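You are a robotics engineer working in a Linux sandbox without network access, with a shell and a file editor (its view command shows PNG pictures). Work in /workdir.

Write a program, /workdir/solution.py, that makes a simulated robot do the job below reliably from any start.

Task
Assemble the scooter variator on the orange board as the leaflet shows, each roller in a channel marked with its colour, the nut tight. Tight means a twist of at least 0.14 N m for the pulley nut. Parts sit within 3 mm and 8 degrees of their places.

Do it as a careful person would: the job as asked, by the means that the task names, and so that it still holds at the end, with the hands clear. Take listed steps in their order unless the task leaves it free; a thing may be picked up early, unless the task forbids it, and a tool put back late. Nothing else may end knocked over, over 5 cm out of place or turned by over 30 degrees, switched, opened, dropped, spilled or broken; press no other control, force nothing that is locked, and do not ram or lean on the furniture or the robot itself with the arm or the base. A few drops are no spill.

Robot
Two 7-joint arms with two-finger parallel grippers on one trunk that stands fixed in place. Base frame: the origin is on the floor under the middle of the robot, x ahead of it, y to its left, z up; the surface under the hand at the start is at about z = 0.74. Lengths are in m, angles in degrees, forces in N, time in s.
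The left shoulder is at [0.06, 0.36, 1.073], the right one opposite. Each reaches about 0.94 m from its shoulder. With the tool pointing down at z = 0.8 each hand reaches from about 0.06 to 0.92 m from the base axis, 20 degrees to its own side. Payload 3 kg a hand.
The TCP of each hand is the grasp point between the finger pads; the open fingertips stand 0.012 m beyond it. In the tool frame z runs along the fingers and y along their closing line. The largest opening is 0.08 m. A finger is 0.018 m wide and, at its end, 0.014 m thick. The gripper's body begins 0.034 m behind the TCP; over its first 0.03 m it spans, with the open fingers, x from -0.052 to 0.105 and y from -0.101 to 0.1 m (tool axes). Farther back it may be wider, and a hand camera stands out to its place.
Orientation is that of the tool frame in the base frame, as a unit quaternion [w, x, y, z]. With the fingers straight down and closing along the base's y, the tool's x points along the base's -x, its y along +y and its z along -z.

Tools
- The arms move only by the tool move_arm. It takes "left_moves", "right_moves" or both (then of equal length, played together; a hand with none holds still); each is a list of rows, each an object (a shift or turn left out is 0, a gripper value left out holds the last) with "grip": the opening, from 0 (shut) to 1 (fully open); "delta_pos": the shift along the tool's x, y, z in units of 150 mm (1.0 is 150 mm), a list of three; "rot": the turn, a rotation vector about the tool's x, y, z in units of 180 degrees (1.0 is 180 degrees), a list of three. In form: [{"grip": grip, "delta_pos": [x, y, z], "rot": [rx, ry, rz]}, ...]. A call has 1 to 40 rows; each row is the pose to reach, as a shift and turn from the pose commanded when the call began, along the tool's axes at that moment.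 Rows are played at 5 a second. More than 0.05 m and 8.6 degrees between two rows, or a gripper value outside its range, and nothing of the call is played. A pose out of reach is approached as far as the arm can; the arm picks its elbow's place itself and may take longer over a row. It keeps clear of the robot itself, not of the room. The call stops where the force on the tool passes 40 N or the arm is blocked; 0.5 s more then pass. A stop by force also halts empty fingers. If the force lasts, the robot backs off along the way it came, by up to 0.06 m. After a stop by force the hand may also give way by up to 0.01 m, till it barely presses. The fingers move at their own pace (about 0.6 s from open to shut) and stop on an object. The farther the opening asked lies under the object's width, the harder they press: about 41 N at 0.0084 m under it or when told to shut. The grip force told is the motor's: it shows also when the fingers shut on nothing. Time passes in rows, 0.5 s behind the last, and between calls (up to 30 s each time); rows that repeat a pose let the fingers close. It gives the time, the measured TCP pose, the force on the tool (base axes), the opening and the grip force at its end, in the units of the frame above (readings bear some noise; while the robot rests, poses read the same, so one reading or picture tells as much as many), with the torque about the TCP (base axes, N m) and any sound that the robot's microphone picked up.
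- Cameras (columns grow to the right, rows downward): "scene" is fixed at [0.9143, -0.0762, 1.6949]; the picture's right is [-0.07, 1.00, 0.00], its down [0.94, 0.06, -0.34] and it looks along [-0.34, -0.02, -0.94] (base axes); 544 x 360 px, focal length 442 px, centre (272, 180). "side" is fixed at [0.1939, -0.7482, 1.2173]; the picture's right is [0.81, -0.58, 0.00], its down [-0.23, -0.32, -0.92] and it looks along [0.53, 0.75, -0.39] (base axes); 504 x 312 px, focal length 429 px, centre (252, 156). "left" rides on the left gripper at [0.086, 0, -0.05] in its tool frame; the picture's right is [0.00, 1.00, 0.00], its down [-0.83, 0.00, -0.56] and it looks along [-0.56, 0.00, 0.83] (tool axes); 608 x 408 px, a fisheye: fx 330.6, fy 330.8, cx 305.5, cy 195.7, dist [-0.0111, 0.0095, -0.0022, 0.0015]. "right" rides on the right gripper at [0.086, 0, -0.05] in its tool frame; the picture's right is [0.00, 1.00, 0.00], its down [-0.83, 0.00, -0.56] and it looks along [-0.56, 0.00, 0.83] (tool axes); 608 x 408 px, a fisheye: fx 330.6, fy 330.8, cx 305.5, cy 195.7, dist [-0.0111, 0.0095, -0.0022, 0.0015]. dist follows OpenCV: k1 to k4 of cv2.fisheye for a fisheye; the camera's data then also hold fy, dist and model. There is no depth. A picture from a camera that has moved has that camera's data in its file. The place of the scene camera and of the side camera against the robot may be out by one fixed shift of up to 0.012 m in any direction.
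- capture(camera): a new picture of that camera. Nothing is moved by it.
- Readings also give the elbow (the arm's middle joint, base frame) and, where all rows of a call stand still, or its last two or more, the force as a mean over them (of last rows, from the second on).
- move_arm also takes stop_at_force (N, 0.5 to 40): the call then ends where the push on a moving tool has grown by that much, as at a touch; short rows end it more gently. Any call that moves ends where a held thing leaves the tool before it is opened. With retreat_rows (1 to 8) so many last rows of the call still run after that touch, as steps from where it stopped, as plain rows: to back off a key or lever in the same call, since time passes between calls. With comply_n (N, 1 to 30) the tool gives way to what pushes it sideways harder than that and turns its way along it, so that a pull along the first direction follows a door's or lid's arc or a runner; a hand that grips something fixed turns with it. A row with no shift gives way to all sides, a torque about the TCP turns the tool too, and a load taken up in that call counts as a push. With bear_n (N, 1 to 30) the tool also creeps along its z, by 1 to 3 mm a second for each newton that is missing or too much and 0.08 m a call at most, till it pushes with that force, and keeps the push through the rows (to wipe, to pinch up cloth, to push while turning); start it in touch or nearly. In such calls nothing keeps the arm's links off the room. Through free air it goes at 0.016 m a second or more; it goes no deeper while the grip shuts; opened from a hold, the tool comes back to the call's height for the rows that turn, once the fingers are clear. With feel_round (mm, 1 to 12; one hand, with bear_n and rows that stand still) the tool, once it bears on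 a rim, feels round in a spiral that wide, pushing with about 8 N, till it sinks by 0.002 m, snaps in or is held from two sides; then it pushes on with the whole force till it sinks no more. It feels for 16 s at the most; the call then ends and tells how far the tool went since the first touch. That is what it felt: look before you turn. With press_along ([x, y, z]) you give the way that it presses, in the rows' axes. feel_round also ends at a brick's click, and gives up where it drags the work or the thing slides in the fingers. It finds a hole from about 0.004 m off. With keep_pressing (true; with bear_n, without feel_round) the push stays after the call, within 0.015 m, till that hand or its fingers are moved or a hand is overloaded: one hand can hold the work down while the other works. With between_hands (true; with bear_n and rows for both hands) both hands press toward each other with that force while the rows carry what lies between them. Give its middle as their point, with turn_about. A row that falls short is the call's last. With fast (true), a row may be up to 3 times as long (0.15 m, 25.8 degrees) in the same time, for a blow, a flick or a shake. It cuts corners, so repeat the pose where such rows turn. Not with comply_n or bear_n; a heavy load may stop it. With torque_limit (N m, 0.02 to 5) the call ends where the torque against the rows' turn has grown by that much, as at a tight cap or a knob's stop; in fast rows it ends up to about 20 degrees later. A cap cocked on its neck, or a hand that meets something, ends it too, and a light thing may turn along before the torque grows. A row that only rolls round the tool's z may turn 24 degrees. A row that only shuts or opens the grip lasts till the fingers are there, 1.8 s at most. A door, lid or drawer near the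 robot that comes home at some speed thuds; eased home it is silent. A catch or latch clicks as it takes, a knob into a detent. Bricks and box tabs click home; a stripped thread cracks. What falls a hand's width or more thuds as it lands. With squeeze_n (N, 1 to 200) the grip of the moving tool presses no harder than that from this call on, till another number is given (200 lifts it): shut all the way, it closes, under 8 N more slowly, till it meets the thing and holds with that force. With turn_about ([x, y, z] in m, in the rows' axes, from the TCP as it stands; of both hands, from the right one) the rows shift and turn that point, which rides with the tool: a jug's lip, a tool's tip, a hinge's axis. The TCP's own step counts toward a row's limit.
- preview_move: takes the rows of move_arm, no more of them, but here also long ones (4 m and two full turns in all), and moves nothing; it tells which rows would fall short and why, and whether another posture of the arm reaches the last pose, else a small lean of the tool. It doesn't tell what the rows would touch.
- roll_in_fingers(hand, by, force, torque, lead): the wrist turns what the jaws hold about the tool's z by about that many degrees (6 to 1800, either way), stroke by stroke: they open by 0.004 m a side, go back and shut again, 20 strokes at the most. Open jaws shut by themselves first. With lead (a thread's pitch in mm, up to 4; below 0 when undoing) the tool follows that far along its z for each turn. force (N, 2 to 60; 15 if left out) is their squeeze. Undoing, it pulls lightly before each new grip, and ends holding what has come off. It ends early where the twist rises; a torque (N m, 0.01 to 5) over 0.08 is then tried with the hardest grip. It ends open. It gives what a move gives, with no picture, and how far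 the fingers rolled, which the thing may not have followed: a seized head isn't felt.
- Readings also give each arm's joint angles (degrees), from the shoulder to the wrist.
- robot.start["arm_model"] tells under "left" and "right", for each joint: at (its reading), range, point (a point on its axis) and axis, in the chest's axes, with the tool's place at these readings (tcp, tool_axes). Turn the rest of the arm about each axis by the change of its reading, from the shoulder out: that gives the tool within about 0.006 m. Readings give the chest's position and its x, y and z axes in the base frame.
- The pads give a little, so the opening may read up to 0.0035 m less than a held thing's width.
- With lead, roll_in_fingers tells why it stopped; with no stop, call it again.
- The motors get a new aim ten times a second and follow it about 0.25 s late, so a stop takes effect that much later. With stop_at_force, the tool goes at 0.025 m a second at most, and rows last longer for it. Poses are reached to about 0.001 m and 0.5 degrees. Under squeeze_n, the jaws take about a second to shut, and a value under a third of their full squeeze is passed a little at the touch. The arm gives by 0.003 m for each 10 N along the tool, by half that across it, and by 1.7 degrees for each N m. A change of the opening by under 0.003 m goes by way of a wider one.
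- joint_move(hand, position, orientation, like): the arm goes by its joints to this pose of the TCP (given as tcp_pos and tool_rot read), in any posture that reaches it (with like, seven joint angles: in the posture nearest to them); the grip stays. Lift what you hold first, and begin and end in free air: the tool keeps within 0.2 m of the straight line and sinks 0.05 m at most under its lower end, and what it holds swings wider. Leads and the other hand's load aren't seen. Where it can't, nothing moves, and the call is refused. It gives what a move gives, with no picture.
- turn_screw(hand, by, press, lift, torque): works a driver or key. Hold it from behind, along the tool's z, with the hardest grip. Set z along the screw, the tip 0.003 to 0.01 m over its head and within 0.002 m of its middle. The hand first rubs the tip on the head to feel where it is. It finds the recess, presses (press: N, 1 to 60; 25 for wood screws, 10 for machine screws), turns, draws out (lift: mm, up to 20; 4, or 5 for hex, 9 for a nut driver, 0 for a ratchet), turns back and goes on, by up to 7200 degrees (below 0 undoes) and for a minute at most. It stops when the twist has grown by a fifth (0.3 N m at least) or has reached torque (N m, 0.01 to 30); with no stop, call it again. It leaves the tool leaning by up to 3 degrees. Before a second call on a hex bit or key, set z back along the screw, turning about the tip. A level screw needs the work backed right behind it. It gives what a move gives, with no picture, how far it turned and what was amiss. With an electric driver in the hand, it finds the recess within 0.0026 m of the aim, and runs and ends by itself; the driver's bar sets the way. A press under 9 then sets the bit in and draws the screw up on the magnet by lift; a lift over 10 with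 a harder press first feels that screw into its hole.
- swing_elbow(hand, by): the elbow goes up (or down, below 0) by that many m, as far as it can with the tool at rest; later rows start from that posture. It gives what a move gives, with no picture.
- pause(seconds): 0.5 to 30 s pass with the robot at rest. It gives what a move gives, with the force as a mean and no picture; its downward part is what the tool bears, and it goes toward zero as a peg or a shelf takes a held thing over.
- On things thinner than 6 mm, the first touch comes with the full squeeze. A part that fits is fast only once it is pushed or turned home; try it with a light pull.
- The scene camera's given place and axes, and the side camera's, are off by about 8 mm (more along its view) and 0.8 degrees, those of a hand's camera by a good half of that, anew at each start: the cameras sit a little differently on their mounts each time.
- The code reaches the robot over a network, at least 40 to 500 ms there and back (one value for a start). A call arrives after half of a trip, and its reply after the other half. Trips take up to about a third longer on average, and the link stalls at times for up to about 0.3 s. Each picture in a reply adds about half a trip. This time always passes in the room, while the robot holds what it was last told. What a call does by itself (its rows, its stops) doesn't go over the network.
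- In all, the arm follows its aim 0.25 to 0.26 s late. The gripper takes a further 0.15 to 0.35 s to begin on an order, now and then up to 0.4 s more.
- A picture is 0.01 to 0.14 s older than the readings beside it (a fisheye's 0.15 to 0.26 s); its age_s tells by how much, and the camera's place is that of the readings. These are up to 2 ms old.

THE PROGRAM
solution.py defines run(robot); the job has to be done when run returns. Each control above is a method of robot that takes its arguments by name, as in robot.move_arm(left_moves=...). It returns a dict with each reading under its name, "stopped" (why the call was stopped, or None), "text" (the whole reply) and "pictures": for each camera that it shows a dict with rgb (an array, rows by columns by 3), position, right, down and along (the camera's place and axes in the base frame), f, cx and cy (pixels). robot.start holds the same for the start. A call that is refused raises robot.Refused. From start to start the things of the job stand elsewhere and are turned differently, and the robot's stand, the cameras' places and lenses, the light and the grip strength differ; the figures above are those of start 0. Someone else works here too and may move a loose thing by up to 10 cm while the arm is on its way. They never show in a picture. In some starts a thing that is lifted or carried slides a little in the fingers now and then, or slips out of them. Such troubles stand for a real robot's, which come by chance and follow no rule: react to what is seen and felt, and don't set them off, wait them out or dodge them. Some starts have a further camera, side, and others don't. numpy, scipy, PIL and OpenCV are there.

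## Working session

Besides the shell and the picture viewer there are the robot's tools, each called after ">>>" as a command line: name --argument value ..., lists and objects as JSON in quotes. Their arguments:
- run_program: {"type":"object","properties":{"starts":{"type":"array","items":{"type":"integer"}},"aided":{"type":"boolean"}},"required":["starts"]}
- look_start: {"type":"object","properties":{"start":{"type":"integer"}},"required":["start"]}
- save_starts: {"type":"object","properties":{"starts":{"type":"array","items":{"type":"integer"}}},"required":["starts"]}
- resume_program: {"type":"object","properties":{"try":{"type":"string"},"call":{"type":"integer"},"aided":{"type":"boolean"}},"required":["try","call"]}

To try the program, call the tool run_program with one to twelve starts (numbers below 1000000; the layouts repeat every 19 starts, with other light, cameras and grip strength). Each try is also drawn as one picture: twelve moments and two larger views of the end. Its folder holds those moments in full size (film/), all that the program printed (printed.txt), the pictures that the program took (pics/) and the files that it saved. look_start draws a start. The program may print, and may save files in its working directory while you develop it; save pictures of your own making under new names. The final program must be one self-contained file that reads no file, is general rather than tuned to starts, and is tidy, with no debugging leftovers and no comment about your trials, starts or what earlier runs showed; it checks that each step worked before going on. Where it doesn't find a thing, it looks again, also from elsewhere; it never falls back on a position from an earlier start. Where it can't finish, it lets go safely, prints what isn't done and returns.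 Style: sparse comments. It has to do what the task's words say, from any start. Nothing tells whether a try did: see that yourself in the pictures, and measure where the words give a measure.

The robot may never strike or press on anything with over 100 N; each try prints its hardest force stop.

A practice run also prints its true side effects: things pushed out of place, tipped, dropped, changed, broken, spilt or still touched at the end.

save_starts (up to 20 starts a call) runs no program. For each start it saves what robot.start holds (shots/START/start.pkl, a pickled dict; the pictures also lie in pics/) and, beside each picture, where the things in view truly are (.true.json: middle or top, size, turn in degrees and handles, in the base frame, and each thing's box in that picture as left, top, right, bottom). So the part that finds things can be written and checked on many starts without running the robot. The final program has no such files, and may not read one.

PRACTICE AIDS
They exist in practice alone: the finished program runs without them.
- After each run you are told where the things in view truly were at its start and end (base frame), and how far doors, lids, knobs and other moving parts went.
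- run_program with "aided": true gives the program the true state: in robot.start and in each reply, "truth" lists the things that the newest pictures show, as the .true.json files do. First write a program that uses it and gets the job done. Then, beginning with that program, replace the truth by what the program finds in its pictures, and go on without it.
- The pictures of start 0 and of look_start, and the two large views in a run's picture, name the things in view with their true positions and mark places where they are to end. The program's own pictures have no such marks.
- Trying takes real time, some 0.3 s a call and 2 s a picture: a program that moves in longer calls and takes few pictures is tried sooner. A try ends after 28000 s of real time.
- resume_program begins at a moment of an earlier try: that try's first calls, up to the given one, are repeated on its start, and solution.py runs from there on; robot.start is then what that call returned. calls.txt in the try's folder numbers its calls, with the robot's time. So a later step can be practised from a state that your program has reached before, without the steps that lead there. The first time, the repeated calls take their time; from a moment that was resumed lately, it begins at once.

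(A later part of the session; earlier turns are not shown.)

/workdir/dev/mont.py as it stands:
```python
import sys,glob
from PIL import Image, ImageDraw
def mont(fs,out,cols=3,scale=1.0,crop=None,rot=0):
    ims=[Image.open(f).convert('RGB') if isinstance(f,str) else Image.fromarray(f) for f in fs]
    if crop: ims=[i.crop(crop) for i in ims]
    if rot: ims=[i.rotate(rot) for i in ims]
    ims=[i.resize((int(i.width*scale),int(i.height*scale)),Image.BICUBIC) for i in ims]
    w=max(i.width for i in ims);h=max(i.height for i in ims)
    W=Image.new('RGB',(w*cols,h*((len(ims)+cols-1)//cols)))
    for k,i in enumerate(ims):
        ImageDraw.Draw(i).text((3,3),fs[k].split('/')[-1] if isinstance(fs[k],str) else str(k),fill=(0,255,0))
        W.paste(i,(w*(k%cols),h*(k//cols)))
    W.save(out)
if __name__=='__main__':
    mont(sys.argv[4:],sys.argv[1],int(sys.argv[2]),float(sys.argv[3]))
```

```bash
cd /workdir && cat dev/src/6_finding.py dev/src/7_plans.py
```

```text
# ---------------------------------------------------------------- finding

LIKELY, CERTAIN = 0.45, 0.58


@lru_cache(maxsize=None)
def orientations(kind, tilted):
    """The ways in which a part can lie flat, or if tilted, all its ways to lie."""
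    step = min(np.degrees(3 * MM / kind.shape.radius), 15) * (1.5 if tilted else 1)
    faces = kind.faces
    if tilted:
        slopes = np.arange(step, 20 if kind is RAMP_PLATE else 180, step)
        faces = [turn(Z, yaw) @ turn(X, slope) @ -Z
                 for slope in slopes for yaw in np.arange(0, 360, step / np.sin(np.radians(slope)))]
    kept, alike = [], kind.symmetries[:, :3, :3]
    known = np.zeros((0, 9))
    for face, yaw in product(faces, np.arange(0, 360, step)):
        R = turn(Z, yaw) @ (FLIP if face[2] > 0.999 else swing(face, -Z))
        if not kept or (known @ R.ravel()).max() < 1 + 2 * np.cos(np.radians(0.7 * step)):
            kept.append(R)
            known = np.vstack([known, (R @ alike).reshape(-1, 9)])
    return [frame(R, (0, 0, -(kind.shape.sparse_cloud @ R[2]).min())) for R in kept]


def identify(kind, place, views, others, tilted=False, heights=None):
    """The best fit of a part of that kind near the place, with its underside at one of the heights."""
    if heights is None:
        heights = TABLE + MM * np.array((0, 5, 10) if tilted else (0, 12, 21) if len(kind.faces) < 3 else (0, 12))
    poses = [shifted(pose, (*place[:2], heights[0])) for pose in orientations(kind, tilted)]
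    shifts = level_shifts(0.024 if kind is DRIVE_SLEEVE else 0.015, 1.5 * MM, heights - heights[0])
    starts = scan(kind.shape, poses, shifts, views, others)
    return best_fit(kind.shape, starts, views, others, widths=(8, 6) * (kind is RAMP_PLATE) + (4, 2.5, 1.5, 1.5))


def has_colour(kind, pose, views, others):
    points = apply(pose, kind.shape.sparse_cloud * 0.85)
    colours = np.vstack([view.colours(points)[view.sees(points, others)] for view in views] + [np.ones(3)])
    red, green, blue = (colours / (colours.sum(1, keepdims=True) + 1)).T
    shares = {"blue": np.mean(blue > red + 0.08), "yellow": np.mean((green > blue + 0.17) & (green > 0.355)),
              "plain": np.mean((np.abs(blue - red) < 0.3) & (blue < red + 0.08)) / 2}
    return kind.tint is None or shares[kind.tint] >= max(0.2, *shares.values())


def recognise(place, views, others, kinds=KINDS, **options):
    """The part that fits best near the place, and how well it fits."""
    best, found, fits = Fit(np.eye(4)), None, {}
    for kind in kinds:
        if kind.shape not in fits:
            fits[kind.shape] = identify(kind, place, views, others, **options)
        fit = fits[kind.shape]
        if fit.evidence > best.evidence and fit.count > 50 and has_colour(kind, fit.pose, views, others):
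            best, found = fit, Part(kind, kind.tidy(fit.pose))
    return found, best.quality


def sort_channels(pulley, views):
    """The bearings of the channels, from the yellowest mark to the bluest."""
    marks = np.array([(pulley @ frame(turn(Z, yaw)) @ MARK)[:3, 3] for yaw in SIXTHS])
    blueness = []
    for view in views:
        colours = view.colours(marks)
        hidden = ~view.sees(marks + 0.5 * MM * Z, [Body(PULLEY, pulley)])
        blueness.append(np.ma.array((colours[:, 2] - colours[:, 0]) / (colours.sum(1) + 30), mask=hidden))
    return np.array(SIXTHS)[np.argsort(np.ma.median(np.ma.array(blueness), 0).filled(0))]


def find_board(views, others):
    sheet = Sheet(*WORKSPACE, 4 * MM)
    layers = []
    for view in views:
        uv, seen = sheet.pixels(view, BOARD_TOP)
        image = view.sample(uv).astype(np.float32)
        layers.append(np.ma.array((image[..., 0] - image[..., 1]) / (image.sum(2) + 30), mask=seen == 0))
    orange = np.ma.median(np.ma.array(layers), 0).filled(0).astype(np.float32)
    found = []
    for yaw in range(-24, 25, 3):
        u, v = (grid(*[np.arange(-90, 91) * sheet.step / MM] * 2, [0]) @ turn(Z, yaw)).T[:2].reshape(2, 181, 181)
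        outside = np.maximum(np.abs(u) - BOARD_CORNERS[0][0], np.abs(v) - BOARD_CORNERS[0][1])
        match = cv2.filter2D(orange, -1, (-np.sign(outside) * (np.abs(outside) < 20)).astype(np.float32))
        found += [(score, frame(turn(Z, yaw), (*xy, BOARD_TOP))) for xy, score in sheet.peaks(match, 0.1, 1)]
    start = max(found, key=lambda item: item[0])[1]
    return refine(BOARD, start, views, others, widths=(8, 5, 3, 2), spread=np.array([0.01, 0.01, 1e-4, 1e-4, 1e-4, 0.1]))


def spot(views, terrain, area, count):
    """The places where something small stands out from its surroundings in most views, the clearest first."""
    sheet = Sheet(*area, 2 * MM)
    points = grid(sheet.xs, sheet.ys, [BOARD_TOP + 3 * MM])
    layers = []
    for view in views:
        uv, seen = sheet.pixels(view, points[0, 2])
        image = view.sample(uv, cv2.GaussianBlur(view.rgb, (0, 0), 0.7))
        usual = cv2.medianBlur(image, 31).astype(np.float32)
        change = np.log(image + np.float32(15)) - np.log(usual + 15)
        light = change.mean(2)
        contrast = np.hypot(np.linalg.norm(change - light[..., None], axis=2), 0.4 * light)
        rays = view.eye - points
        for height in (0.05, 0.065, 0.085, 0.11):
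            seen *= (terrain.under(points + rays * height / rays[:, 2:], 1) < points[0, 2] + height - 0.012).reshape(sheet.shape)
        weight = seen / np.linalg.norm(rays, axis=1).reshape(sheet.shape) ** 4
        layers.append((weight, cv2.GaussianBlur(np.minimum(contrast, 0.6) * seen, (0, 0), 2.5)))
    salience = sum(w * np.sqrt(c) for w, c in layers) / (sum(w for w, _ in layers) + 5)
    salience *= np.interp(terrain.under(points, 1) - TABLE, (0.025, 0.03, 0.065, 0.07), (1, 0.6, 0.6, 0)).reshape(sheet.shape)
    return [np.append(xy, points[0, 2]) for xy, _ in sheet.peaks(salience.astype(np.float32), 0.01, count)]


# ---------------------------------------------------------------- planning

SLACK = 6 * MM
APPROACHES = ((14 * MM, 4, 0.0), (9 * MM, 2, 0.8), (4.5 * MM, 1, 2.5))


class Plan:
    """A grip on a part: the tool's pose in the part's frame, the width held, and the opening on the way there."""

    def __init__(self, cost, arm, part, grip, width, opening):
        self.cost, self.arm, self.part, self.grip = cost, arm, part, grip
        self.width, self.opening = width, opening


def pickups(arm, part, terrain, seating):
    """The grips that the arm can reach without touching anything, with their costs, the plainest first."""
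    grips, widths, costs, seats = part.kind.grips
    tools = part.pose @ grips
    costs = costs + arm.strain(tools) + 4 * np.abs(tools[:, 2, 1])
    if distance(arm.aim, part.pose) < 0.09:
        costs += np.minimum(np.linalg.norm(tools[:, :3, :3] - arm.aim[:3, :3], axis=(1, 2)) * 3, 1.5)
    costs[(lean(tools) > 58) | (np.abs(tools[:, 2, 1]) > 0.6) | (seating & ~seats)] = np.inf
    for k in np.argsort(costs)[:np.isfinite(costs).sum()]:
        if terrain.clearance(tools[k], widths[k] + APPROACHES[-1][0], 1) > 0.6 * MM:
            extra, penalty = next((extra, penalty) for extra, margin, penalty in APPROACHES
                                  if terrain.clearance(tools[k], widths[k] + extra, margin) > 0.6 * MM)
            yield costs[k], penalty, grips[k], widths[k], widths[k] + extra


def release_height(tool, width, terrain):
    """How far over the tool's pose the fingers have room to open."""
    return max(0, 0.5 * MM - min(terrain.clearance(tool, gap, 1) for gap in (width, width + SLACK)))


def delivery(arm, kind, grip, width, pulley, seats, terrain, spare=0.0):
    """The best way to a seat with that grip: its cost, the part's pose in the seat, and the seat."""
    best = np.inf, None, None
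    for seat in seats:
        goals = seat.pose @ kind.symmetries
        tools = pulley @ goals @ grip
        costs = arm.strain(tools) + np.abs(arm.twist(tools)) / 300
        costs[lean(goals @ grip) > kind.steepest] = np.inf
        for k in np.argsort(costs):
            if costs[k] >= best[0]:
                break
            lift = release_height(tools[k], width, terrain)
            if lift < kind.drop - spare and costs[k] + lift / 0.006 < best[0]:
                best = costs[k] + lift / 0.006, goals[k], seat
    return best


def seating_plan(arm, part, terrain, pulley, seats):
    best, known = None, {}
    for cost, penalty, grip, width, opening in pickups(arm, part, terrain, seating=True):
        if best and cost >= best.cost - min(found[0] for found in known.values()) + 1:
            break
        key = np.round(np.append(grip[2], np.hypot(*grip[:2, 3])) if part.kind.round else grip, 4) + 0.0
        if key.tobytes() not in known:
            known[key.tobytes()] = delivery(arm, part.kind, grip, width, pulley, seats, terrain, spare=1.1 * MM)
        more, _, seat = known[key.tobytes()]
        if seat and (not best or cost + penalty + more < best.cost):
            best = Plan(cost + penalty + more, arm, part, grip, width, opening)
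    return best


def free_spot(terrain, near):
    """A level place with room for the hand all round, in easy reach of both arms."""
    spots = grid(span(0.42, 0.66, 0.02), span(-0.3, 0.3, 0.02), [0])
    spots[:, 2] = terrain.under(spots, 1)
    level = terrain.under(spots, 30) - np.min([terrain.under(spots + by, 1) for by in level_shifts(0.03, 0.03)], 0) < MM
    crowded = sum(terrain.under(spots, reach) > spots[:, 2] + height for reach, height in ((60, 0.002), (100, 0.03), (135, 0.03)))
    return spots[np.argmin(np.linalg.norm(spots - near, axis=1) + crowded + 10 * ~level)]


def set_down(arm, kind, grip, width, spot, terrain):
    """The best way to put a part down with that grip: its cost, and the part's pose at the release."""
    tools = np.array([frame(arm.twisted(spot, twist)[:3, :3] @ turn(Y, tilt), spot)
                      for twist in range(-90, 91, 45) for tilt in range(-30, 56, 5)])
    goals = tools @ inverse(grip)
    below = -goals[:, 2, :3]
    askew, unwanted = (np.degrees(np.arccos(np.clip((below @ faces.T).max(1), -1, 1))) for faces in (kind.faces, kind.wanted))
    costs = arm.strain(tools) / 2 + askew / 10 + 8 * (unwanted > askew + 1)
    costs[askew > (8 if kind.round or kind is RAMP_PLATE else 30)] = np.inf
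    for k in np.argsort(costs)[:np.isfinite(costs).sum()]:
        goal = frame(goals[k, :3, :3], spot)
        goal = shifted(goal, (spot[2] + 0.5 * MM - apply(goal, kind.shape.sparse_cloud)[:, 2].min()) * Z)
        lift = release_height(goal @ grip, width, terrain)
        if lift < 2 * MM:
            return costs[k], shifted(goal, lift * Z)
    return np.inf, None


def staging_plan(arm, part, terrain):
    """For a part that no grip would take to its seat: a way to a free spot, the right way up if it can be."""
    best, spot = None, free_spot(terrain, part.place)
    for cost, penalty, grip, width, opening in islice(pickups(arm, part, terrain, seating=False), 400):
        if best and cost >= best.cost:
            break
        more, goal = set_down(arm, part.kind, grip, width, spot, terrain)
        if goal is not None and (not best or cost + penalty + more < best.cost):
            best = Plan(cost + penalty + more, arm, part, grip, width, opening)
    return best


def route(arm, target, gap, terrain):
    """A way to the target that rises no higher than it must."""
    poses = arm.sweep(arm.aim, target)
    heights = np.array([pose[2, 3] + max(0, 0.012 - terrain.clearance(pose, gap, 12, arm.load)) for pose in poses])
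    heights[1:] = np.maximum(heights[1:], heights[:-1])
    heights[:-1] = np.maximum(heights[1:], heights[:-1])
    heights = np.minimum(np.maximum.accumulate(heights), np.maximum.accumulate(heights[::-1])[::-1])
    return [shifted(pose, (z - pose[2, 3]) * Z) for pose, z in zip(poses, heights)] + [target]


def viewpoint(arm, place, terrain, earlier=(), reach=0.17, near=None, twists=range(-135, 136, 15), tilts=(-25, -12, 0, 15, 30)):
    """A tool pose from which the camera sees the place, from another side than the earlier eyes did."""
    sight = arm.mount[:3, :3] @ turn(X, -18 if arm.load and arm.load.kind is RAMP_PLATE else 0) @ Z
    inward = unit((arm.shoulder - place) * (1, 1, 0))
    tools = np.array([shifted(T, inward * back - T[:3, :3] @ (arm.mount[:3, 3] + sight * reach * farther))
                      for twist, tilt in product(twists, tilts) for T in [arm.twisted(place, twist) @ frame(turn(Y, tilt))]
                      for farther, back in product((1, 1.3, 1.7), (0, 0.04, 0.08))])
    cameras = tools @ arm.mount
    eyes = cameras[:, :3, 3]
    seen = np.einsum("nij,ni->nj", cameras[:, :3, :3], place - eyes)
    costs = arm.strain(tools) + np.linalg.norm(seen, axis=1) / reach * 3 + angle(place - eyes, tools[:, :3, :3] @ sight) / 15
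    costs += np.abs(arm.twist(tools) - arm.twist(arm.aim if near is None else near)) / 90
    costs[np.abs(np.degrees(np.arctan2(seen[:, 1], seen[:, 2])) - 7) > 19] = np.inf
    for eye in earlier:
        costs += np.maximum(40 - angle(eyes - place, eye - place), 0) / 6
    for k in np.argsort(costs)[:np.isfinite(costs).sum()]:
        if terrain.clearance(tools[k], OPEN, 12, arm.load) > 0.012 and not terrain.shades(place + 8 * MM * Z, eyes[k]):
            return tools[k]
    raise Trouble("there is no clear view of the place")
```

```bash
cd /workdir && cat dev/src/8_bench.py
```

```text
# ---------------------------------------------------------------- the bench

# The camera's x, y and z and the hand's tilt, for the left arm; the second and third pair serve for stereo.
SURVEY = ((0.42, 0.10, 1.05, 20), (0.42, 0.36, 1.05, 20), (0.66, 0.42, 1.10, 10), (0.66, 0.34, 1.10, 10),
          (0.58, 0.14, 1.09, -10), (0.58, 0.06, 1.09, -10), (0.62, 0.10, 1.05, 20))
CALIBRATION = ((-120, 20), (-45, -22), (45, 25), (120, -10), (60, -20), (-15, 28), (-90, -12), (-60, 20),
               (15, -22), (100, 20), (0, 0), (-120, 0))
TALLEST_PART = TABLE + 0.058


class Bench:
    """What stands where, and the ways to find out."""

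    def __init__(self, robot):
        self.arms = [Arm(robot, side) for side in ("left", "right")]
        self.ground = np.full(FLOOR_PLAN.shape, TABLE, np.float32)
        self.pulley = self.board = None
        self.loose, self.steps = [], []

    @property
    def seats(self):
        return [seat for step in self.steps for seat in step]

    def missing(self):
        known = self.loose + [arm.load for arm in self.arms if arm.load]
        return Counter(seat.kind for seat in self.seats if not seat.filled) - Counter(part.kind for part in known)

    def bodies(self, without=None):
        fixed = [Body(shape, pose) for shape, pose in ((PULLEY, self.pulley), (BOARD, self.board)) if pose is not None]
        seated = [Part(seat.kind, self.pulley @ seat.pose) for seat in self.seats if seat.filled]
        return fixed + seated + [part for part in self.loose if part is not without]

    def terrain(self, without=None, floor=0.0):
        ground = self.ground
        if self.board is not None:
            rows, columns = cells(apply(self.board, np.c_[BOARD_CORNERS, np.zeros(4)] * MM))
            outline = np.c_[columns, rows].astype(np.int32)
            ground = np.maximum(ground, cv2.fillConvexPoly(np.zeros_like(ground), outline, BOARD_TOP))
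        return Terrain(ground, self.bodies(without), floor)

    def add(self, part):
        """Notes a loose part, and takes its blurred image out of the background."""
        if all(np.linalg.norm(part.place - body.place) > 0.012 for body in self.bodies() if body.shape is not BOARD):
            self.loose.append(part)
            points = apply(part.pose, part.shape.sparse_cloud)
            low, high = cells(points.min(0) - 0.02), cells(points.max(0) + 0.02)
            patch = self.ground[low[0]:high[0], low[1]:high[1]]
            patch[patch < points[:, 2].max() + 0.008] = TABLE

    # ---- moving about

    def park(self, arm):
        arm.follow(route(arm, arm.rest, arm.gap, self.terrain(floor=TALLEST_PART)))
        if arm.cramped:
            arm.straighten()

    def travel(self, arm, target, gap=None):
        for other in self.arms:
            if other is not arm and distance(other.pose, other.rest) > 0.03:
                self.park(other)
        if arm.cramped and not arm.load and distance(arm.pose, target) > 0.1:
            self.park(arm)
        floor = TALLEST_PART if not arm.load and np.linalg.norm((target - arm.aim)[:2, 3]) > 0.08 else 0.0
        arm.go(route(arm, target, max(arm.gap, gap or 0), self.terrain(floor=floor)), gap=gap)

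    def arm_for(self, place):
        """The arm that holds something, or else the nearer one, with a preference for the one at work."""
        return min(self.arms, key=lambda arm: np.linalg.norm(place - arm.shoulder) - 9 * bool(arm.load)
                   - 0.1 * (distance(arm.pose, arm.rest) > 0.03))

    def glance(self, arm, place, earlier=(), **options):
        target = viewpoint(arm, place, self.terrain(floor=TALLEST_PART), earlier, **options)
        self.travel(arm, target, None if arm.load else 0)
        return arm.look()

    def glances(self, place, count, known=(), **options):
        """Views of the place from different sides, as far as they can be had."""
        views, arm = list(known), self.arm_for(place)
        for _ in range(count - len(views)):
            try:
                views.append(self.glance(arm, place, [view.eye for view in views], **options))
            except Trouble as trouble:
                if trouble.place is not None:
                    raise
        return views

    # ---- the pulley

    def set_pulley(self, pose):
        """Of the three poses that differ only in the stand, takes the one nearest to the last."""
        if self.pulley is not None:
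            pose = min((pose @ frame(turn(Z, yaw)) for yaw in THIRDS), key=lambda p: twist_between(p, self.pulley))
        self.pulley = pose

    def occluders(self, view):
        held = [Body(arm.load.shape, view.tool @ arm.load.pose) for arm in self.arms if arm.load]
        return [body for body in self.bodies() if body.shape is not PULLEY] + held

    def refit_pulley(self, view):
        """Corrects the pulley's pose by this view, and tells whether it showed the pulley where it was."""
        fit = refine(PULLEY, self.pulley, [view], self.occluders(view), widths=(5, 4, 2.5, 1.5, 1.5),
                     spread=np.array([2 * MM] * 3 + [0.01, 0.01, 0.02]))
        if fit.quality < 0.5 or fit.count < 80:
            return False
        self.pulley = fit.pose
        return True

    def find_pulley_again(self):
        riders = [Rider(seat.kind.shape, seat.pose) for seat in self.seats if seat.filled]
        shape = Shape(PULLEY.solids + riders, [PULLEY.edges], PULLEY.barrels)
        views = []
        for reach in (0.22, 0.3, 0.22, 0.3):
            middle = apply(self.pulley, 0.065 * Z)
            views.append(self.glance(self.arm_for(middle), middle, [view.eye for view in views], reach=reach))
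            if self.refit_pulley(views[-1]):
                return
            fit = find_pulley(views[-1:], nearby(middle, 0.2), shape)
            if fit.quality > LIKELY:
                self.set_pulley(fit.pose)
        raise Trouble("the pulley can't be made out")

    def calibrate(self, arm):
        """Finds how the arm's camera is mounted, from views of the pulley; returns those views."""
        views, poses = [], []
        for twist, tilt in CALIBRATION:
            middle = apply(self.pulley, 0.065 * Z)
            try:
                view = self.glance(arm, middle, reach=0.21, twists=[twist, twist * 0.8], tilts=[tilt, tilt * 0.6])
            except Trouble:
                continue
            fit = find_pulley([view], nearby(middle, 0.16))
            if fit.quality < 0.5:
                continue
            self.set_pulley(fit.pose)
            views, poses = views[-3:] + [view], poses[-3:] + [self.pulley]
            if len(views) == 4:
                mount, pulley, error = calibrate(arm.mount, views, poses)
                if error < 1.3:
                    arm.mount[:], arm.calibrated, self.pulley = mount, True, pulley
                    return views
        raise Trouble(f"the {arm.side} camera's views of the pulley don't agree")

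    # ---- the loose parts

    def survey(self, shift=0.0):
        """Looks over the whole table afresh."""
        views, pairs = [], []
        for arm in self.arms:
            for x, y, z, tilt in SURVEY:
                R = attitude(0, tilt)
                self.travel(arm, frame(R, (x - abs(shift), y * arm.sign + shift, z) - R @ arm.mount[:3, 3]), 0)
                views.append(arm.look())
            pairs += [views[-5:-3][::-arm.sign], views[-3:-1][::-arm.sign]]
        if not self.steps:
            fit = find_pulley(views)
            if fit.quality < 0.25:
                raise Trouble("the pulley wasn't found")
            self.pulley = fit.pose
            self.ground = background(pairs, self.pulley)
            close = [view for arm in self.arms if not arm.calibrated for view in self.calibrate(arm)]
            if refine(PULLEY, self.pulley, views, widths=(1.5,)).quality < 0.35:
                raise Trouble("the pulley was moved during the survey")
            self.steps = make_seats(sort_channels(self.pulley, views + close))
            views += close
        else:
            self.find_pulley_again()
        self.ground = background(pairs, self.pulley)
        self.board = find_board(views, [Body(PULLEY, self.pulley)]).pose
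        self.search(views, WORKSPACE, 90)

    def close_views(self, place, views):
        """Two close views of the place from different sides; new ones are taken if need be, and kept in views."""
        near = [view for view in clearest(views, place, 8, self.bodies()) if np.linalg.norm(view.eye - place) < 0.225]
        known = near[:1] + [view for view in near[1:] if angle(view.eye - place, near[0].eye - place) > 25][:1]
        close = self.glances(place, 2, known)
        views += close[len(known):]
        return close if len(close) == 2 else clearest(views, place, 2, self.bodies())

    def explained(self, place):
        clouds = [apply(part.pose, part.shape.sparse_cloud) for part in self.loose]
        return any(np.linalg.norm(cloud[:, :2] - place[:2], axis=1).min() < 7 * MM for cloud in clouds)

    def search(self, views, area, count):
        """Looks closely at whatever stands out in the area, till no part is missing."""
        self.loose = [part for part in self.loose if ((part.place[:2] < area[0]) | (part.place[:2] > area[1])).any()]
        places = spot(views, self.terrain(), area, count)
        places = sorted(places[:count // 2], key=lambda place: place[1] > 0) + places[count // 2:]
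        if RAMP_PLATE in self.missing():
            places[:0] = find_discs(views, 58.5 * MM, BOARD_TOP + 3 * MM, 1, area)
        unclear = []
        for place in places:
            if self.missing() and not self.explained(place):
                close = self.close_views(place, views)
                kinds = [kind for kind in KINDS if kind is not RAMP_PLATE or kind in self.missing()]
                part, quality = recognise(place, close, self.bodies(), kinds) if close else (None, 0)
                if quality > CERTAIN:
                    self.add(part)
                elif part:
                    unclear.append((quality, part, place, close))
        unclear = sorted(unclear, key=lambda item: -item[0])
        guesses = [(part, quality) for quality, part, _, _ in unclear]
        for _, _, place, close in unclear[:12]:
            if self.missing() and not self.explained(place):
                guesses.append(recognise(place, close, self.bodies(), self.missing(), tilted=True))
                if guesses[-1][1] > CERTAIN:
                    self.add(guesses[-1][0])
        for part, quality in sorted(guesses, key=lambda guess: -guess[1]):
            if quality > LIKELY and part.kind in self.missing() and not self.explained(part.place):
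                self.add(part)

    def look_around(self, place, seats):
        """Finds out what has changed round the place."""
        if np.linalg.norm((place - self.pulley[:3, 3])[:2]) < 0.11 and seats[0].kind in self.missing():
            self.inspect(seats, place)
            if seats[0].kind not in self.missing():
                return
        middle = np.array([*place[:2], BOARD_TOP])
        views = self.glances(middle, 3, reach=0.27)
        if np.linalg.norm((middle - self.pulley[:3, 3])[:2]) < 0.2:
            self.find_pulley_again()
        if views:
            self.search(views, nearby(middle, 0.14), 24)

    # ---- the seats

    def is_seated(self, seat, views):
        kind, pose, others = seat.kind, self.pulley @ seat.pose, self.bodies()
        starts = [pose @ frame(turn(Z, yaw)) for yaw in (range(0, 60, 10) if kind is PULLEY_NUT else [0])]
        fit = best_fit(kind.shape, starts, views, others, widths=(3, 2, 1.5), spread=np.array([MM] * 3 + [0.03] * 3))
        return (fit.quality > (0.56 if len(views) == 1 else 0.5) and fit.count > 18 * len(views)
                and distance(fit.pose, pose) < 2.2 * MM and has_colour(kind, fit.pose, views, others))

    def inspect(self, seats, place):
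        """After a part has left the fingers over the pulley: sees whether it is in a seat, or lies on the pulley."""
        self.find_pulley_again()
        middle = apply(self.pulley, 0.07 * Z)
        views = self.glances(middle, 3, tilts=(15, 30))
        for seat in seats:
            if not seat.filled and seat.kind in self.missing() and views:
                seat.filled = self.is_seated(seat, views)
        kind, best = seats[0].kind, (None, LIKELY)
        spots = middle + level_shifts(0.05, 0.025)
        spots = spots[np.linalg.norm(spots - middle, axis=1) < 0.06]
        for spot_ in spots[np.argsort(np.linalg.norm((spots - place)[:, :2], axis=1))]:
            if kind in self.missing() and views and best[1] < CERTAIN:
                heights = self.pulley[2, 3] + MM * np.array((76, 83, 90, 100) if self.steps[4][0].filled else (51, 58, 65, 72))
                found = [recognise(spot_, views, self.bodies(), [kind], tilted=tilted, heights=heights) for tilted in (False, True)]
                best = max(best, *found, key=lambda guess: guess[1])
        if best[0] and kind in self.missing():
            self.add(best[0])
```

```bash
cd /workdir && cat dev/src/9_job.py; cat dev/hook.py dev/lib.py dev/data.py dev/t5.py
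```

```text
# ---------------------------------------------------------------- the job

PITCH = 1.5 * MM


def squared(held, planned):
    """A part's pose in the tool's frame, once the closing fingers have centred it and turned it square."""
    closing = planned[1, :3]
    R = swing(held[:3, :3] @ closing, Y) @ held[:3, :3]
    return frame(R, (held[0, 3], planned[1, 3], held[2, 3]))


class Job(Bench):
    # ---- taking a part

    def plan(self, parts, seats, arms):
        """The best plan that takes one of the parts to a seat, or failing that, to a free spot."""
        terrains = [(part, self.terrain(without=part)) for part in parts]
        plans = [seating_plan(arm, part, terrain, self.pulley, seats) for part, terrain in terrains for arm in arms if seats]
        if not any(plans):
            plans = [staging_plan(arm, part, terrain) for part, terrain in terrains for arm in arms]
        return min(filter(None, plans), key=lambda plan: plan.cost + distance(plan.arm.pose, plan.part.pose), default=None)

    def choose(self, seats):
        """A plan for the next part of this step, or for a neighbour that is in its way."""
        parts = [part for part in self.loose if part.kind is seats[0].kind]
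        plan = self.plan(parts, seats, self.arms)
        neighbours = [(distance(part.pose, other.pose) - other.shape.radius, k)
                      for part in parts for k, other in enumerate(self.loose) if other not in parts]
        for apart, k in sorted(neighbours):
            if not plan and apart < 0.11:
                plan = self.plan([self.loose[k]], [], self.arms)
        if not plan:
            raise Trouble(f"there is no room to grip the {seats[0].kind.name}", parts[0].place)
        return plan

    def refit(self, part, views):
        others = self.bodies(without=part)
        fit = refine(part.shape, part.pose, views, others)
        for tilted in (False, True):
            if fit.quality < CERTAIN:
                fit = max(fit, identify(part.kind, part.place, views, others, tilted), key=lambda f: f.evidence)
        latest = refine(part.shape, fit.pose, views[-1:], others, widths=(1.5,), spread=LOOSE / 100)
        if fit.quality < LIKELY or latest.count > 20 and latest.quality < 0.33:
            raise Trouble(f"the {part.kind.name} isn't where it was", part.place)
        part.pose = part.kind.tidy(part.kind.like(fit.pose, part.pose))

    def hover(self, plan, seats):
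        """Looks at the part from the side and from over the grip, and plans anew till the two agree."""
        arm, part = plan.arm, plan.part
        over = shifted(part.pose @ plan.grip, 0.05 * Z)
        views = [self.glance(arm, part.place, [(over @ arm.mount)[:3, 3]], near=over)]
        for _ in range(3):
            expected = part.pose @ plan.grip
            self.travel(arm, shifted(expected, 0.045 * Z), plan.opening)
            views.append(arm.look())
            self.refit(part, views)
            plan = self.plan([part], seats if part.kind is seats[0].kind else [], [arm])
            if not plan:
                break
            if distance(part.pose @ plan.grip, expected) < 0.015 and twist_between(part.pose @ plan.grip, expected) < 18:
                return plan
        raise Trouble(f"there is no room to grip the {part.kind.name}")

    def take(self, plan):
        arm, part = plan.arm, plan.part
        tool = part.pose @ plan.grip
        top = apply(part.pose, part.shape.sparse_cloud)[:, 2].max()
        above = shifted(tool, (top + 3 * MM - apply(tool, finger_cloud(round(plan.opening / MM)))[:, 2].min()) * Z)
        arm.go([shifted(tool, 0.045 * Z), above], gap=plan.opening)
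        arm.align(above, within=(1, np.clip((plan.opening - plan.width) / MM / 8, 0.4, 1), 1.5))
        stopped = arm.slide((tool - arm.pose)[2, 3] * Z, step=3 * MM, stop_at_force=5)
        if stopped and distance(arm.pose, tool) > 2.5 * MM:
            arm.failures.append(tool)
            raise Trouble(f"the fingers met something beside the {part.kind.name}", part.place)
        if not stopped:
            arm.align(tool, within=(0.9, 1, 0.6))
        arm.grip(0)
        if abs(arm.gap - plan.width) > 6 * MM:
            arm.grip(plan.opening)
            arm.failures.append(tool)
            raise Trouble(f"the fingers missed the {part.kind.name}", part.place)
        arm.load = Part(part.kind, squared(inverse(arm.pose) @ part.pose, inverse(plan.grip)))
        self.loose.remove(part)
        arm.go([shifted(arm.aim, 0.02 * Z)], step=0.01)

    # ---- putting it in place

    def check_load(self, arm, view):
        """Corrects the held part's pose by the view, and tells whether it has slid in the fingers."""
        load, others = arm.load, self.bodies()
        held = view.tool @ load.pose
        options = dict(axes=view.tool[:3, :3], spread=np.array([0.2 * MM, 0.03 * MM, MM, 0.002, 0.02, 0.002]))
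        fit = refine(load.shape, held, [view], others, **options)
        if fit.quality < CERTAIN:
            slides = [view.tool @ frame(turn(Y, tilt), (x * MM, 0, z * MM) + load.pose[:3, 3]) @ frame(load.pose[:3, :3])
                      for x, z, tilt in product((-4, 0, 4), (-3, 0, 3, 6), (-20, -10, 0, 10, 20))]
            other = best_fit(load.shape, slides, [view], others, **dict(options, spread=options["spread"] * (5, 1, 2, 1, 4, 1)))
            if other.quality > max(fit.quality + 0.15, CERTAIN) and other.count > 0.7 * fit.count:
                fit = other
        if fit.quality < LIKELY:
            return False
        load.pose = inverse(view.tool) @ load.kind.like(fit.pose, held) if distance(fit.pose, held) > 2 * MM else inverse(view.tool) @ fit.pose
        return distance(fit.pose, held) > 1.5 * MM or twist_between(view.tool @ load.pose, held) > 4

    def deliver(self, arm, seats):
        load, seat = arm.load, None
        centred = load.kind is not PULLEY_NUT or abs(load.place[0]) < 1.8 * MM
        if load.kind is seats[0].kind and centred and not arm.jammed:
            _, goal, seat = delivery(arm, load.kind, inverse(load.pose), arm.gap, self.pulley, seats, self.terrain())
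        if seat:
            self.put(arm, seat, goal)
        else:
            self.stage(arm)

    def put(self, arm, seat, goal):
        kind = seat.kind

        def tool_at(height, outward=0.0, aside=0.0):
            """The tool's pose with the part so far over its seat, outward of it, and to the side, round the shaft."""
            pose = shifted(goal, height * Z + outward * unit(goal[:3, 3] * (1, 1, 0)))
            return self.pulley @ frame(turn(Z, np.degrees(aside / 0.045))) @ pose @ inverse(arm.load.pose)

        def height():
            return (arm.pose - tool_at(0))[:3, 3] @ self.pulley[:3, 2]

        terrain = self.terrain()
        entry = next(h for h in np.arange(release_height(tool_at(0), arm.gap, terrain) + 3 * MM, 0.3, MM / 2)
                     if terrain.room(apply(tool_at(h) @ arm.load.pose, kind.shape.sparse_cloud), 3) > 2 * MM)
        inward = -1.5 * MM * (kind is SLIDE_GUIDE)
        for aside in np.array([0, 0, 0.7, -0.7, 1.4, -1.4]) * MM:
            self.travel(arm, tool_at(entry + 12 * MM))
            view = arm.look()
            slid = self.check_load(arm, view)
            if not self.refit_pulley(view):
                before = self.pulley
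                self.find_pulley_again()
                if distance(before, self.pulley) > 4 * MM:
                    return
                self.travel(arm, tool_at(entry + 12 * MM))
            if slid:
                return
            arm.align(tool_at(entry, inward, aside), within=kind.within)
            if kind is PULLEY_NUT:
                return self.screw_on(arm, seat)
            up = self.pulley[:3, 2]
            release = release_height(tool_at(0), arm.gap, self.terrain())
            release += 4 * MM if kind is DRIVE_SLEEVE else -MM if release < MM else 0
            stages = [(3.5 * MM, inward), (3.5 * MM, 0.3 * MM)] if inward else []
            path = [tool_at(*stage, aside) for stage in stages + [(release, 0.3 * MM * bool(inward))]]
            bias = (arm.aim - tool_at(entry, inward, aside))[:3, 3]
            arm.follow([shifted(pose, bias - up * (bias @ up)) for pose in path], step=2.5 * MM, stop_at_force=6)
            for size in (1, 1.4, 1.8, 2.2) * (kind in (DRIVE_SLEEVE, RAMP_PLATE, THICK_WASHER)):
                if height() > kind.drop:
                    self.coax(arm, size)
            if height() < kind.drop:
                if height() < release - 0.5 * MM:
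                    arm.slide((release - height()) * up)
                break
            arm.go([tool_at(entry + 12 * MM)], step=0.01)
        else:
            arm.jammed = True
            raise Trouble(f"the {kind.name} jams over its seat")
        self.let_go(arm, up)
        self.confirm(arm, seat)

    def confirm(self, arm, seat):
        view = arm.look()
        self.refit_pulley(view)
        seat.filled = self.is_seated(seat, [view])
        if not seat.filled:
            raise Trouble(f"the {seat.kind.name} isn't seen in its seat", (self.pulley @ seat.pose)[:3, 3])

    def coax(self, arm, size):
        """Bears lightly on a part that has caught on an edge, and works it about on the shaft."""
        held = inverse(self.pulley) @ arm.aim
        poses = [self.pulley @ frame(turn(Z, 1.2 * size * np.sin(a)), 0.6 * size * MM * np.sin([2 * a, 3 * a, 0])) @ held
                 for a in np.linspace(0, 2 * np.pi, 19)]
        arm.follow(poses, bear_n=4, press_along=(-held[2, :3]).tolist())

    def screw_on(self, arm, seat):
        up, home = self.pulley[:3, 2], seat.pose[2, 3]
        arm.slide(-0.014 * up, step=2 * MM, stop_at_force=4)
        nut = (inverse(self.pulley) @ arm.pose @ arm.load.pose)[:3, 3]
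        if nut[2] > SHAFT_TOP + 3 * MM:
            raise Trouble("the nut doesn't sit on the shaft's tip")
        arm.load, height, tight = None, nut[2], False
        for _ in range(10):
            rolled, tight = arm.roll(720, np.clip((height - home) / 2, 0.2 * MM, PITCH) / MM)
            height = max(home, height - PITCH * rolled / 360)
            if tight:
                break
            R = swing(arm.aim[:3, 2], -up) @ arm.aim[:3, :3]
            arm.align(frame(R, apply(self.pulley, (height - 3.8 * MM + FINGERTIP) * Z)), within=0.7)
        self.let_go(arm, up)
        self.nut_tight = tight
        self.confirm(arm, seat)

    def let_go(self, arm, up=Z):
        arm.load, arm.jammed = None, False
        arm.grip(arm.gap + SLACK + 1.5 * MM)
        arm.go([shifted(arm.aim, 0.015 * up)], step=0.008)
        arm.go([shifted(arm.aim, 0.035 * up)], gap=0.06)

    def stage(self, arm):
        """Puts the held part down on a free spot."""
        load, terrain = arm.load, self.terrain()
        spot_ = free_spot(terrain, arm.aim[:3, 3])
        _, goal = set_down(arm, load.kind, inverse(load.pose), arm.gap, spot_, terrain)
        tool = arm.twisted(spot_ + 0.05 * Z, 0) if goal is None else goal @ inverse(load.pose)
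        tool = shifted(tool, -terrain.clearance(tool, arm.gap, 1, load) * Z * (goal is None))
        self.travel(arm, shifted(tool, 0.02 * Z))
        arm.align(shifted(tool, 0.008 * Z), within=1)
        arm.slide(-0.008 * Z, step=2 * MM, stop_at_force=4)
        self.loose.append(Part(load.kind, arm.pose @ load.pose))
        self.let_go(arm)

    # ---- the whole of it

    def back_off(self):
        for arm in self.arms:
            if arm.pose[2, 3] < TABLE + 0.15:
                arm.follow([shifted(arm.aim, 0.03 * Z)], step=0.01)

    def advance(self, seats, doubt):
        holder = next((arm for arm in self.arms if arm.load), None)
        if holder:
            self.deliver(holder, seats)
        elif doubt is not None:
            self.look_around(doubt, seats)
        elif not any(part.kind is seats[0].kind for part in self.loose):
            self.surveys += 1
            if self.surveys > 5:
                raise Stuck(f"no {seats[0].kind.name} was found")
            self.survey(0.03 * (-1) ** self.surveys)
        else:
            self.take(self.hover(self.choose(seats), seats))

    def assemble(self):
        self.surveys = 0
        for shift in (0, 0.03, -0.03, 0.06):
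            try:
                if not self.steps:
                    self.survey(shift)
            except Trouble as trouble:
                print(f"{trouble}; looking again")
                self.back_off()
        if not self.steps:
            raise Stuck("the pulley wasn't found")
        for step in self.steps:
            doubt = None
            for _ in range(14 + 8 * len(step)):
                seats = [seat for seat in step if not seat.filled]
                if not seats:
                    break
                try:
                    self.advance(seats, doubt)
                    doubt = None
                except Trouble as trouble:
                    print(f"{trouble}; trying again")
                    doubt = trouble.place
                    self.back_off()
            else:
                raise Stuck(f"the {step[0].kind.name} couldn't be fitted")

    def finish(self):
        for arm in self.arms:
            try:
                if arm.load:
                    self.stage(arm)
            except Trouble:
                arm.slide(-0.3 * Z, stop_at_force=4)
                self.let_go(arm)
            self.park(arm)


class Stuck(Exception):
    """The job can't go on."""


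def run(robot):
    job = Job(robot)
    try:
        job.assemble()
        print("the variator is assembled and the nut is tight")
    except Stuck as reason:
        undone = Counter(seat.kind.name for seat in job.seats if not seat.filled)
        print(f"not finished: {reason}; not fitted: {dict(undone) or 'all parts'}")
    job.finish()


# ================= DEV
import pickle, time, json, traceback
KINDS={'yellow roller':YELLOW_ROLLER,'blue roller':BLUE_ROLLER,'drive sleeve':DRIVE_SLEEVE,'slide guide':SLIDE_GUIDE,'ramp plate':RAMP_PLATE,'thick washer':THICK_WASHER,'pulley nut':PULLEY_NUT}
np.set_printoptions(precision=2,suppress=True,linewidth=170)
cv2.setNumThreads(1)
LOG=[]; VIEWS=[]
LOGF=open('log.txt','w')
def log(*a): print(*a,file=LOGF,flush=True)
def pp(T): return f"{np.round(T[:3,3]*1000,1)} r{np.round(np.degrees(rotation_vector(T[:3,:3])),1)}"
class Spy:
    def __init__(s,r): s._r=r; s.start=r.start; s.Refused=r.Refused; s.n=0; s.truth=None
    def __getattr__(s,k):
        f=getattr(s._r,k)
        def g(**kw):
            r=f(**kw); s.n+=1
            if 'truth' in r: s.truth=r['truth']
            h='left' if 'left_moves' in kw or kw.get('hand')=='left' else 'right'
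            if k in('roll_in_fingers',): log(f'  #{s.n}',k,kw,[l for l in r['text'].split('\n') if not any(w in l for w in('joint','elbow','chest','tool_rot',('right' if h=='left' else 'left')+'_'))],r['stopped'],[q for q in r if not q.startswith(('left_','right_'))])
            elif r.get('stopped') or 'bear_n' in kw or k=='joint_move': log(f'  #{s.n} {k} t={r.get("time")} stopped={str(r["stopped"])[:60]} F={r.get(h+"_contact_force")} gap={r.get(h+"_finger_gap")}')
            if 'out of reach' in r.get('text','') and k!='preview_move': log('  REACH',[l for l in r['text'].split('\n') if 'reach' in l],r[h+'_joint angles'])
            return r
        return g
_look=Arm.look
def look(s):
    v=_look(s); VIEWS.append(dict(rgb=v.rgb,f=v.focal,c=v.centre,dist=v.dist,tool=v.tool,gap=s.gap,side=s.side,mount=v.mount.copy(),truth=s.robot.truth)); v.n=len(VIEWS)-1; return v
Arm.look=look
_refine=refine
def refine(shape,start,views,*a,**k):
    f=_refine(shape,start,views,*a,**k)
    import sys
    c=sys._getframe(1).f_code.co_name
    if c in('check_load','refit_pulley','put'): log(f'  {c} v{views[-1].n} q={f.quality:.2f} n={f.count} d={pp(inverse(start)@f.pose)}')
    return f
_identify=identify
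def identify(kind,place,views,others,guess=None,**k):
    f=_identify(kind,place,views,others,guess,**k)
    if guess is not None: log(f'  identify {kind.name} v{views[-1].n} q={f.quality:.2f} n={f.count} at {f.pose[:3,3]*1000} d={pp(inverse(guess)@kind.like(f.pose,guess))}')
    return f
_take=Job.take
def take(s,part,seats):
    log(f'TAKE {part.part.kind.name} #{s.robot.n} t={s.arms[0].reading["time"]},{s.arms[1].reading["time"]}')
    p=_take(s,part,seats); a=p.arm
    log(f'  {a.side} cost {p.cost:.1f} width {p.width*1000:.1f} open {p.opening*1000:.1f} gap {a.gap*1000:.1f} lean {lean(a.pose):.0f} seat={p.seat is not None} goal {p.goal[:3,3]*1000} load {a.load.pose[:3,3]*1000}')
    return p
Job.take=take
_align=Arm.align
def align(s,T,**k):
    n=s.robot.n; _align(s,T,**k); log(f"  align {s.robot.n-n} err {(inverse(T)@s.pose)[:3,3]*1000}")
Arm.align=align
_grip=Arm.grip
def grip(s,gap,**k):
    _grip(s,gap,**k)
    if gap>0: log(f'  open {gap*1000:.1f} -> {s.gap*1000:.1f}')
Arm.grip=grip
import glob,pickle,sys,time
sys.path.insert(0,'/workdir/dev')
for f in sorted(glob.glob('/workdir/dev/src/*.py')): exec(compile(open(f).read(),f,'exec'),globals())
from mont import mont
np.set_printoptions(precision=2,suppress=True,linewidth=170)
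cv2.setNumThreads(1)
def qR(q):
    w,x,y,z=np.array(q)/np.linalg.norm(q)
    return np.array([[1-2*(y*y+z*z),2*(x*y-w*z),2*(x*z+w*y)],[2*(x*y+w*z),1-2*(x*x+z*z),2*(y*z-w*x)],[2*(x*z-w*y),2*(y*z+w*x),1-2*(x*x+y*y)]])
def load(run):
    o=pickle.load(open(f'/workdir/runs/{run}/out.pkl','rb')); M={h:NOMINAL_MOUNT.copy() for h in('left','right')}; V=[]
    for e in o:
        n,h,r,p=e[:4]
        v=View(p,frame(qR(r[h+'_tool_rot']),r[h+'_tcp_pos']),r[h+'_finger_gap'],M[h]); v.name=n; v.hand=h; v.truth=e[4] if len(e)>4 else r.get('truth'); V.append(v)
    return V,M
def overlay(view,bodies,scale=2,box=None,others=()):
    im=cv2.resize(view.rgb,None,fx=scale,fy=scale,interpolation=cv2.INTER_CUBIC)
    for b in bodies:
        e=visible_edges(b.shape,b.pose,view,others)
        if len(e):
            for u in view.project(e[:,:3]): cv2.circle(im,tuple(np.round((u+.5)*scale-.5).astype(int).tolist()),1,(0,255,0),-1)
    if box:
        c=(view.project(bodies[0].place)*scale).astype(int); b=box*scale; im=cv2.copyMakeBorder(im,2*b,2*b,2*b,2*b,cv2.BORDER_CONSTANT); c=np.clip(c,-b,view.size*scale+b)+2*b
        im=im[c[1]-b:c[1]+b,c[0]-b:c[0]+b]
    return np.ascontiguousarray(im[::-1,::-1])
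def yawof(T): return np.degrees(np.arctan2(T[1,0],T[0,0]))
def views(run):
    V=[]
    for i,d in enumerate(pickle.load(open(f'/workdir/runs/{run}/views.pkl','rb'))):
        v=View(dict(rgb=d['rgb'],f=d['f'][0],fy=d['f'][1],cx=d['c'][0],cy=d['c'][1],dist=d['dist']),d['tool'],d['gap'],d['mount']); v.n=i; v.hand=d['side']; v.truth=d['truth']; V.append(v)
    last={v.hand:v.mount for v in V}
    for v in V: v.mount=last[v.hand]
    return V
def show(V,cols=3,scale=1.0,out='a'): mont([np.ascontiguousarray(v.rgb[::-1,::-1]) if isinstance(v,View) else v for v in V],f'/workdir/pics/{out}.png',cols,scale)
from lib import *
from t5 import things,KINDS
def scenes(which=None):
    D=pickle.load(open('/workdir/dev/cal007.pkl','rb'))
    for run,(M0,P,tr) in D.items():
        if which and int(run.split('start')[1]) not in which: continue
        V,M=load(run)
        for h in M: M[h][:]=M0[h]
        yield run,V,P,tr
    for st in (2,4,8):
        if which and st not in which: continue
        V=views(f'016_start{st}')[:22]; tr=things(st); t=[t for t in tr if t['name']=='variator pulley'][0]
        yield f'016_start{st}',V,frame(turn(Z,t['yaw']+270),np.array(t['centre'])-.052*Z),tr
def ground(board,P):
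    g=np.full(FLOOR_PLAN.shape,TABLE,np.float32)
    rows, columns = cells(apply(board, np.c_[BOARD_CORNERS, np.zeros(4)] * MM))
    cv2.fillConvexPoly(g, np.c_[columns, rows].astype(np.int32), BOARD_TOP)
    g[int((board[0,3]+.23-.1)*1000):]=1
    return g
from lib import *
import json
KINDS={'yellow roller':YELLOW_ROLLER,'blue roller':BLUE_ROLLER,'drive sleeve':DRIVE_SLEEVE,'slide guide':SLIDE_GUIDE,'ramp plate':RAMP_PLATE,'thick washer':THICK_WASHER,'pulley nut':PULLEY_NUT}
class R: pass
def things(st):
    out=[]
    for c in ('scene','left','right','side'):
        try: T=json.load(open(f'/workdir/shots/{st}/pics/000_{c}.true.json'))['things']
        except FileNotFoundError: continue
        for t in T:
            if not any(t['name']==o['name'] and t['centre']==o['centre'] for o in out): out.append(t)
    return out
if __name__=='__main__':
  for st in (7,9,10,12,16,17,11,15):
    print(st,[(t['name'][-6:],t['centre'],t['yaw'],t['tilt']) for t in things(st) if t['name'] in KINDS and t['tilt'] not in (0,) and 'roller' not in t['name']])
```

```bash
cd /workdir && ls runs/016_start1 runs/016_start1/pics | head -40; du -sh runs; df -h /workdir | tail -1; head -30 runs/016_start1/calls.txt | cut -c1-200; cat dev/run1.py
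```

```text
runs/016_start1:
calls.txt
film
film.png
log.txt
pics
printed.txt
solution.py
views.pkl

runs/016_start1/pics:
000_left.json
000_left.png
000_right.json
000_right.png
000_scene.json
000_scene.png
000_side.json
000_side.png
005_left.json
005_left.png
009_left.json
009_left.png
012_left.json
012_left.png
016_left.json
016_left.png
020_left.json
020_left.png
023_left.json
023_left.png
027_left.json
027_left.png
032_left.json
032_left.png
036_left.json
036_left.png
040_left.json
040_left.png
044_left.json
1.2G	runs
/dev/vda        252G  2.6G   79G   4% /
1 3.0 s move_arm
2 6.5 s move_arm
3 7.9 s pause
4 8.3 s capture
5 11.4 s move_arm
6 12.8 s pause
7 13.1 s capture
8 15.3 s move_arm
9 16.6 s pause
10 17.0 s capture
11 20.0 s move_arm
12 21.3 s pause
13 21.7 s capture
14 23.9 s move_arm
15 25.2 s pause
16 25.6 s capture
17 28.1 s move_arm
18 29.5 s pause
19 29.9 s capture
20 32.8 s move_arm
21 34.2 s pause
22 34.6 s capture
23 40.6 s move_arm
24 42.9 s move_arm
25 44.2 s pause
26 44.6 s capture
27 50.2 s move_arm
28 51.6 s pause
29 51.9 s capture
30 56.4 s move_arm
def part_of(t):
    k=KINDS[t['name']]; c=np.array(t['centre']); R=turn(Z,t['yaw']+(30 if k is RAMP_PLATE else 0))
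    if k is RAMP_PLATE: c[2]-=.0065
    if t['tilt']>45: R=R@turn(X,90)
    return Part(k,k.tidy(frame(R,c)))
def run(robot):
    robot=Spy(robot); job=Job(robot); T=robot.start['truth']
    try:
        for t in T:
            if t['name'] in KINDS:
                job.loose.append(part_of(t))
            if t['name']=='variator pulley': job.pulley=frame(turn(Z,t['yaw']+270),np.array(t['centre'])-.052*Z)
            if t['name']=='thick washer': job.board=frame(EYE,(t['centre'][0]+.085,t['centre'][1]+.19,BOARD_TOP))
        job.ground[int((job.board[0,3]+.17-.1)*1000):]=0.80
        job.ground[int((job.board[0,3]+.21-.1)*1000):]=1.0
        log(len(job.loose),'parts')
        for arm in job.arms:
            for x,y,z,tilt in ((.42,.36,1.05,20),(.58,.40,1.09,-10),(.58,.32,1.09,-10),(.58,.14,1.09,-10),(.58,.06,1.09,-10),(.62,.1,1.05,20),(.42,.10,1.05,20)):
                R=attitude(0,tilt); job.travel(arm,frame(R,np.array([x,y*arm.sign,z])-R@arm.mount[:3,3]),0); arm.look()
            C=apply(job.pulley,.064*Z); vs=[]
            for tw,tilt in ((-120,20),(-45,-22),(45,25),(120,-10)):
                P=arm.twisted(C,tw)@frame(turn(Y,tilt)); P=shifted(P,-P[:3,:3]@(arm.mount[:3,3]+arm.mount[:3,2]*.21))
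                while not np.isfinite(arm.strain(P)) or job.terrain().clearance(P,.08,12)<.012: P=shifted(P,unit(arm.shoulder-P[:3,3])*.01)
                job.travel(arm,P,0); vs.append(arm.look())
            fs=[find_pulley([v],area=nearby(C,.1)) for v in vs]
            ps=[min((f.pose@frame(turn(Z,a)) for a in THIRDS),key=lambda p:angle(p[:3,0],job.pulley[:3,0])) for f in fs]
            arm.mount[:],job.pulley,e=calibrate(arm.mount,vs,ps); log(arm.side,[round(f.quality,2) for f in fs],e,pp(job.pulley))
        job.steps=make_seats(-30)
        for step in job.steps:
            for k in range(3):
                try: job.fill(step); break
                except Trouble as e:
                    log('TROUBLE',e)
                    if 'pulley' in str(e) or any(a.load for a in job.arms): raise
                    for a in job.arms: a.follow([shifted(a.aim,.01*Z)])
                    kind=step[0].kind; job.loose=[p for p in job.loose if p.kind is not kind]
                    for t in robot.capture(camera='scene')['truth']+robot.start['truth'][:0]:
                        if KINDS.get(t['name']) is kind and t['centre'][2]<.79: job.loose.append(part_of(t))
    except Exception:
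        log(traceback.format_exc()[-500:])
    print(open('log.txt').read()[-150:])
    pickle.dump(VIEWS,open('views.pkl','wb'))
```

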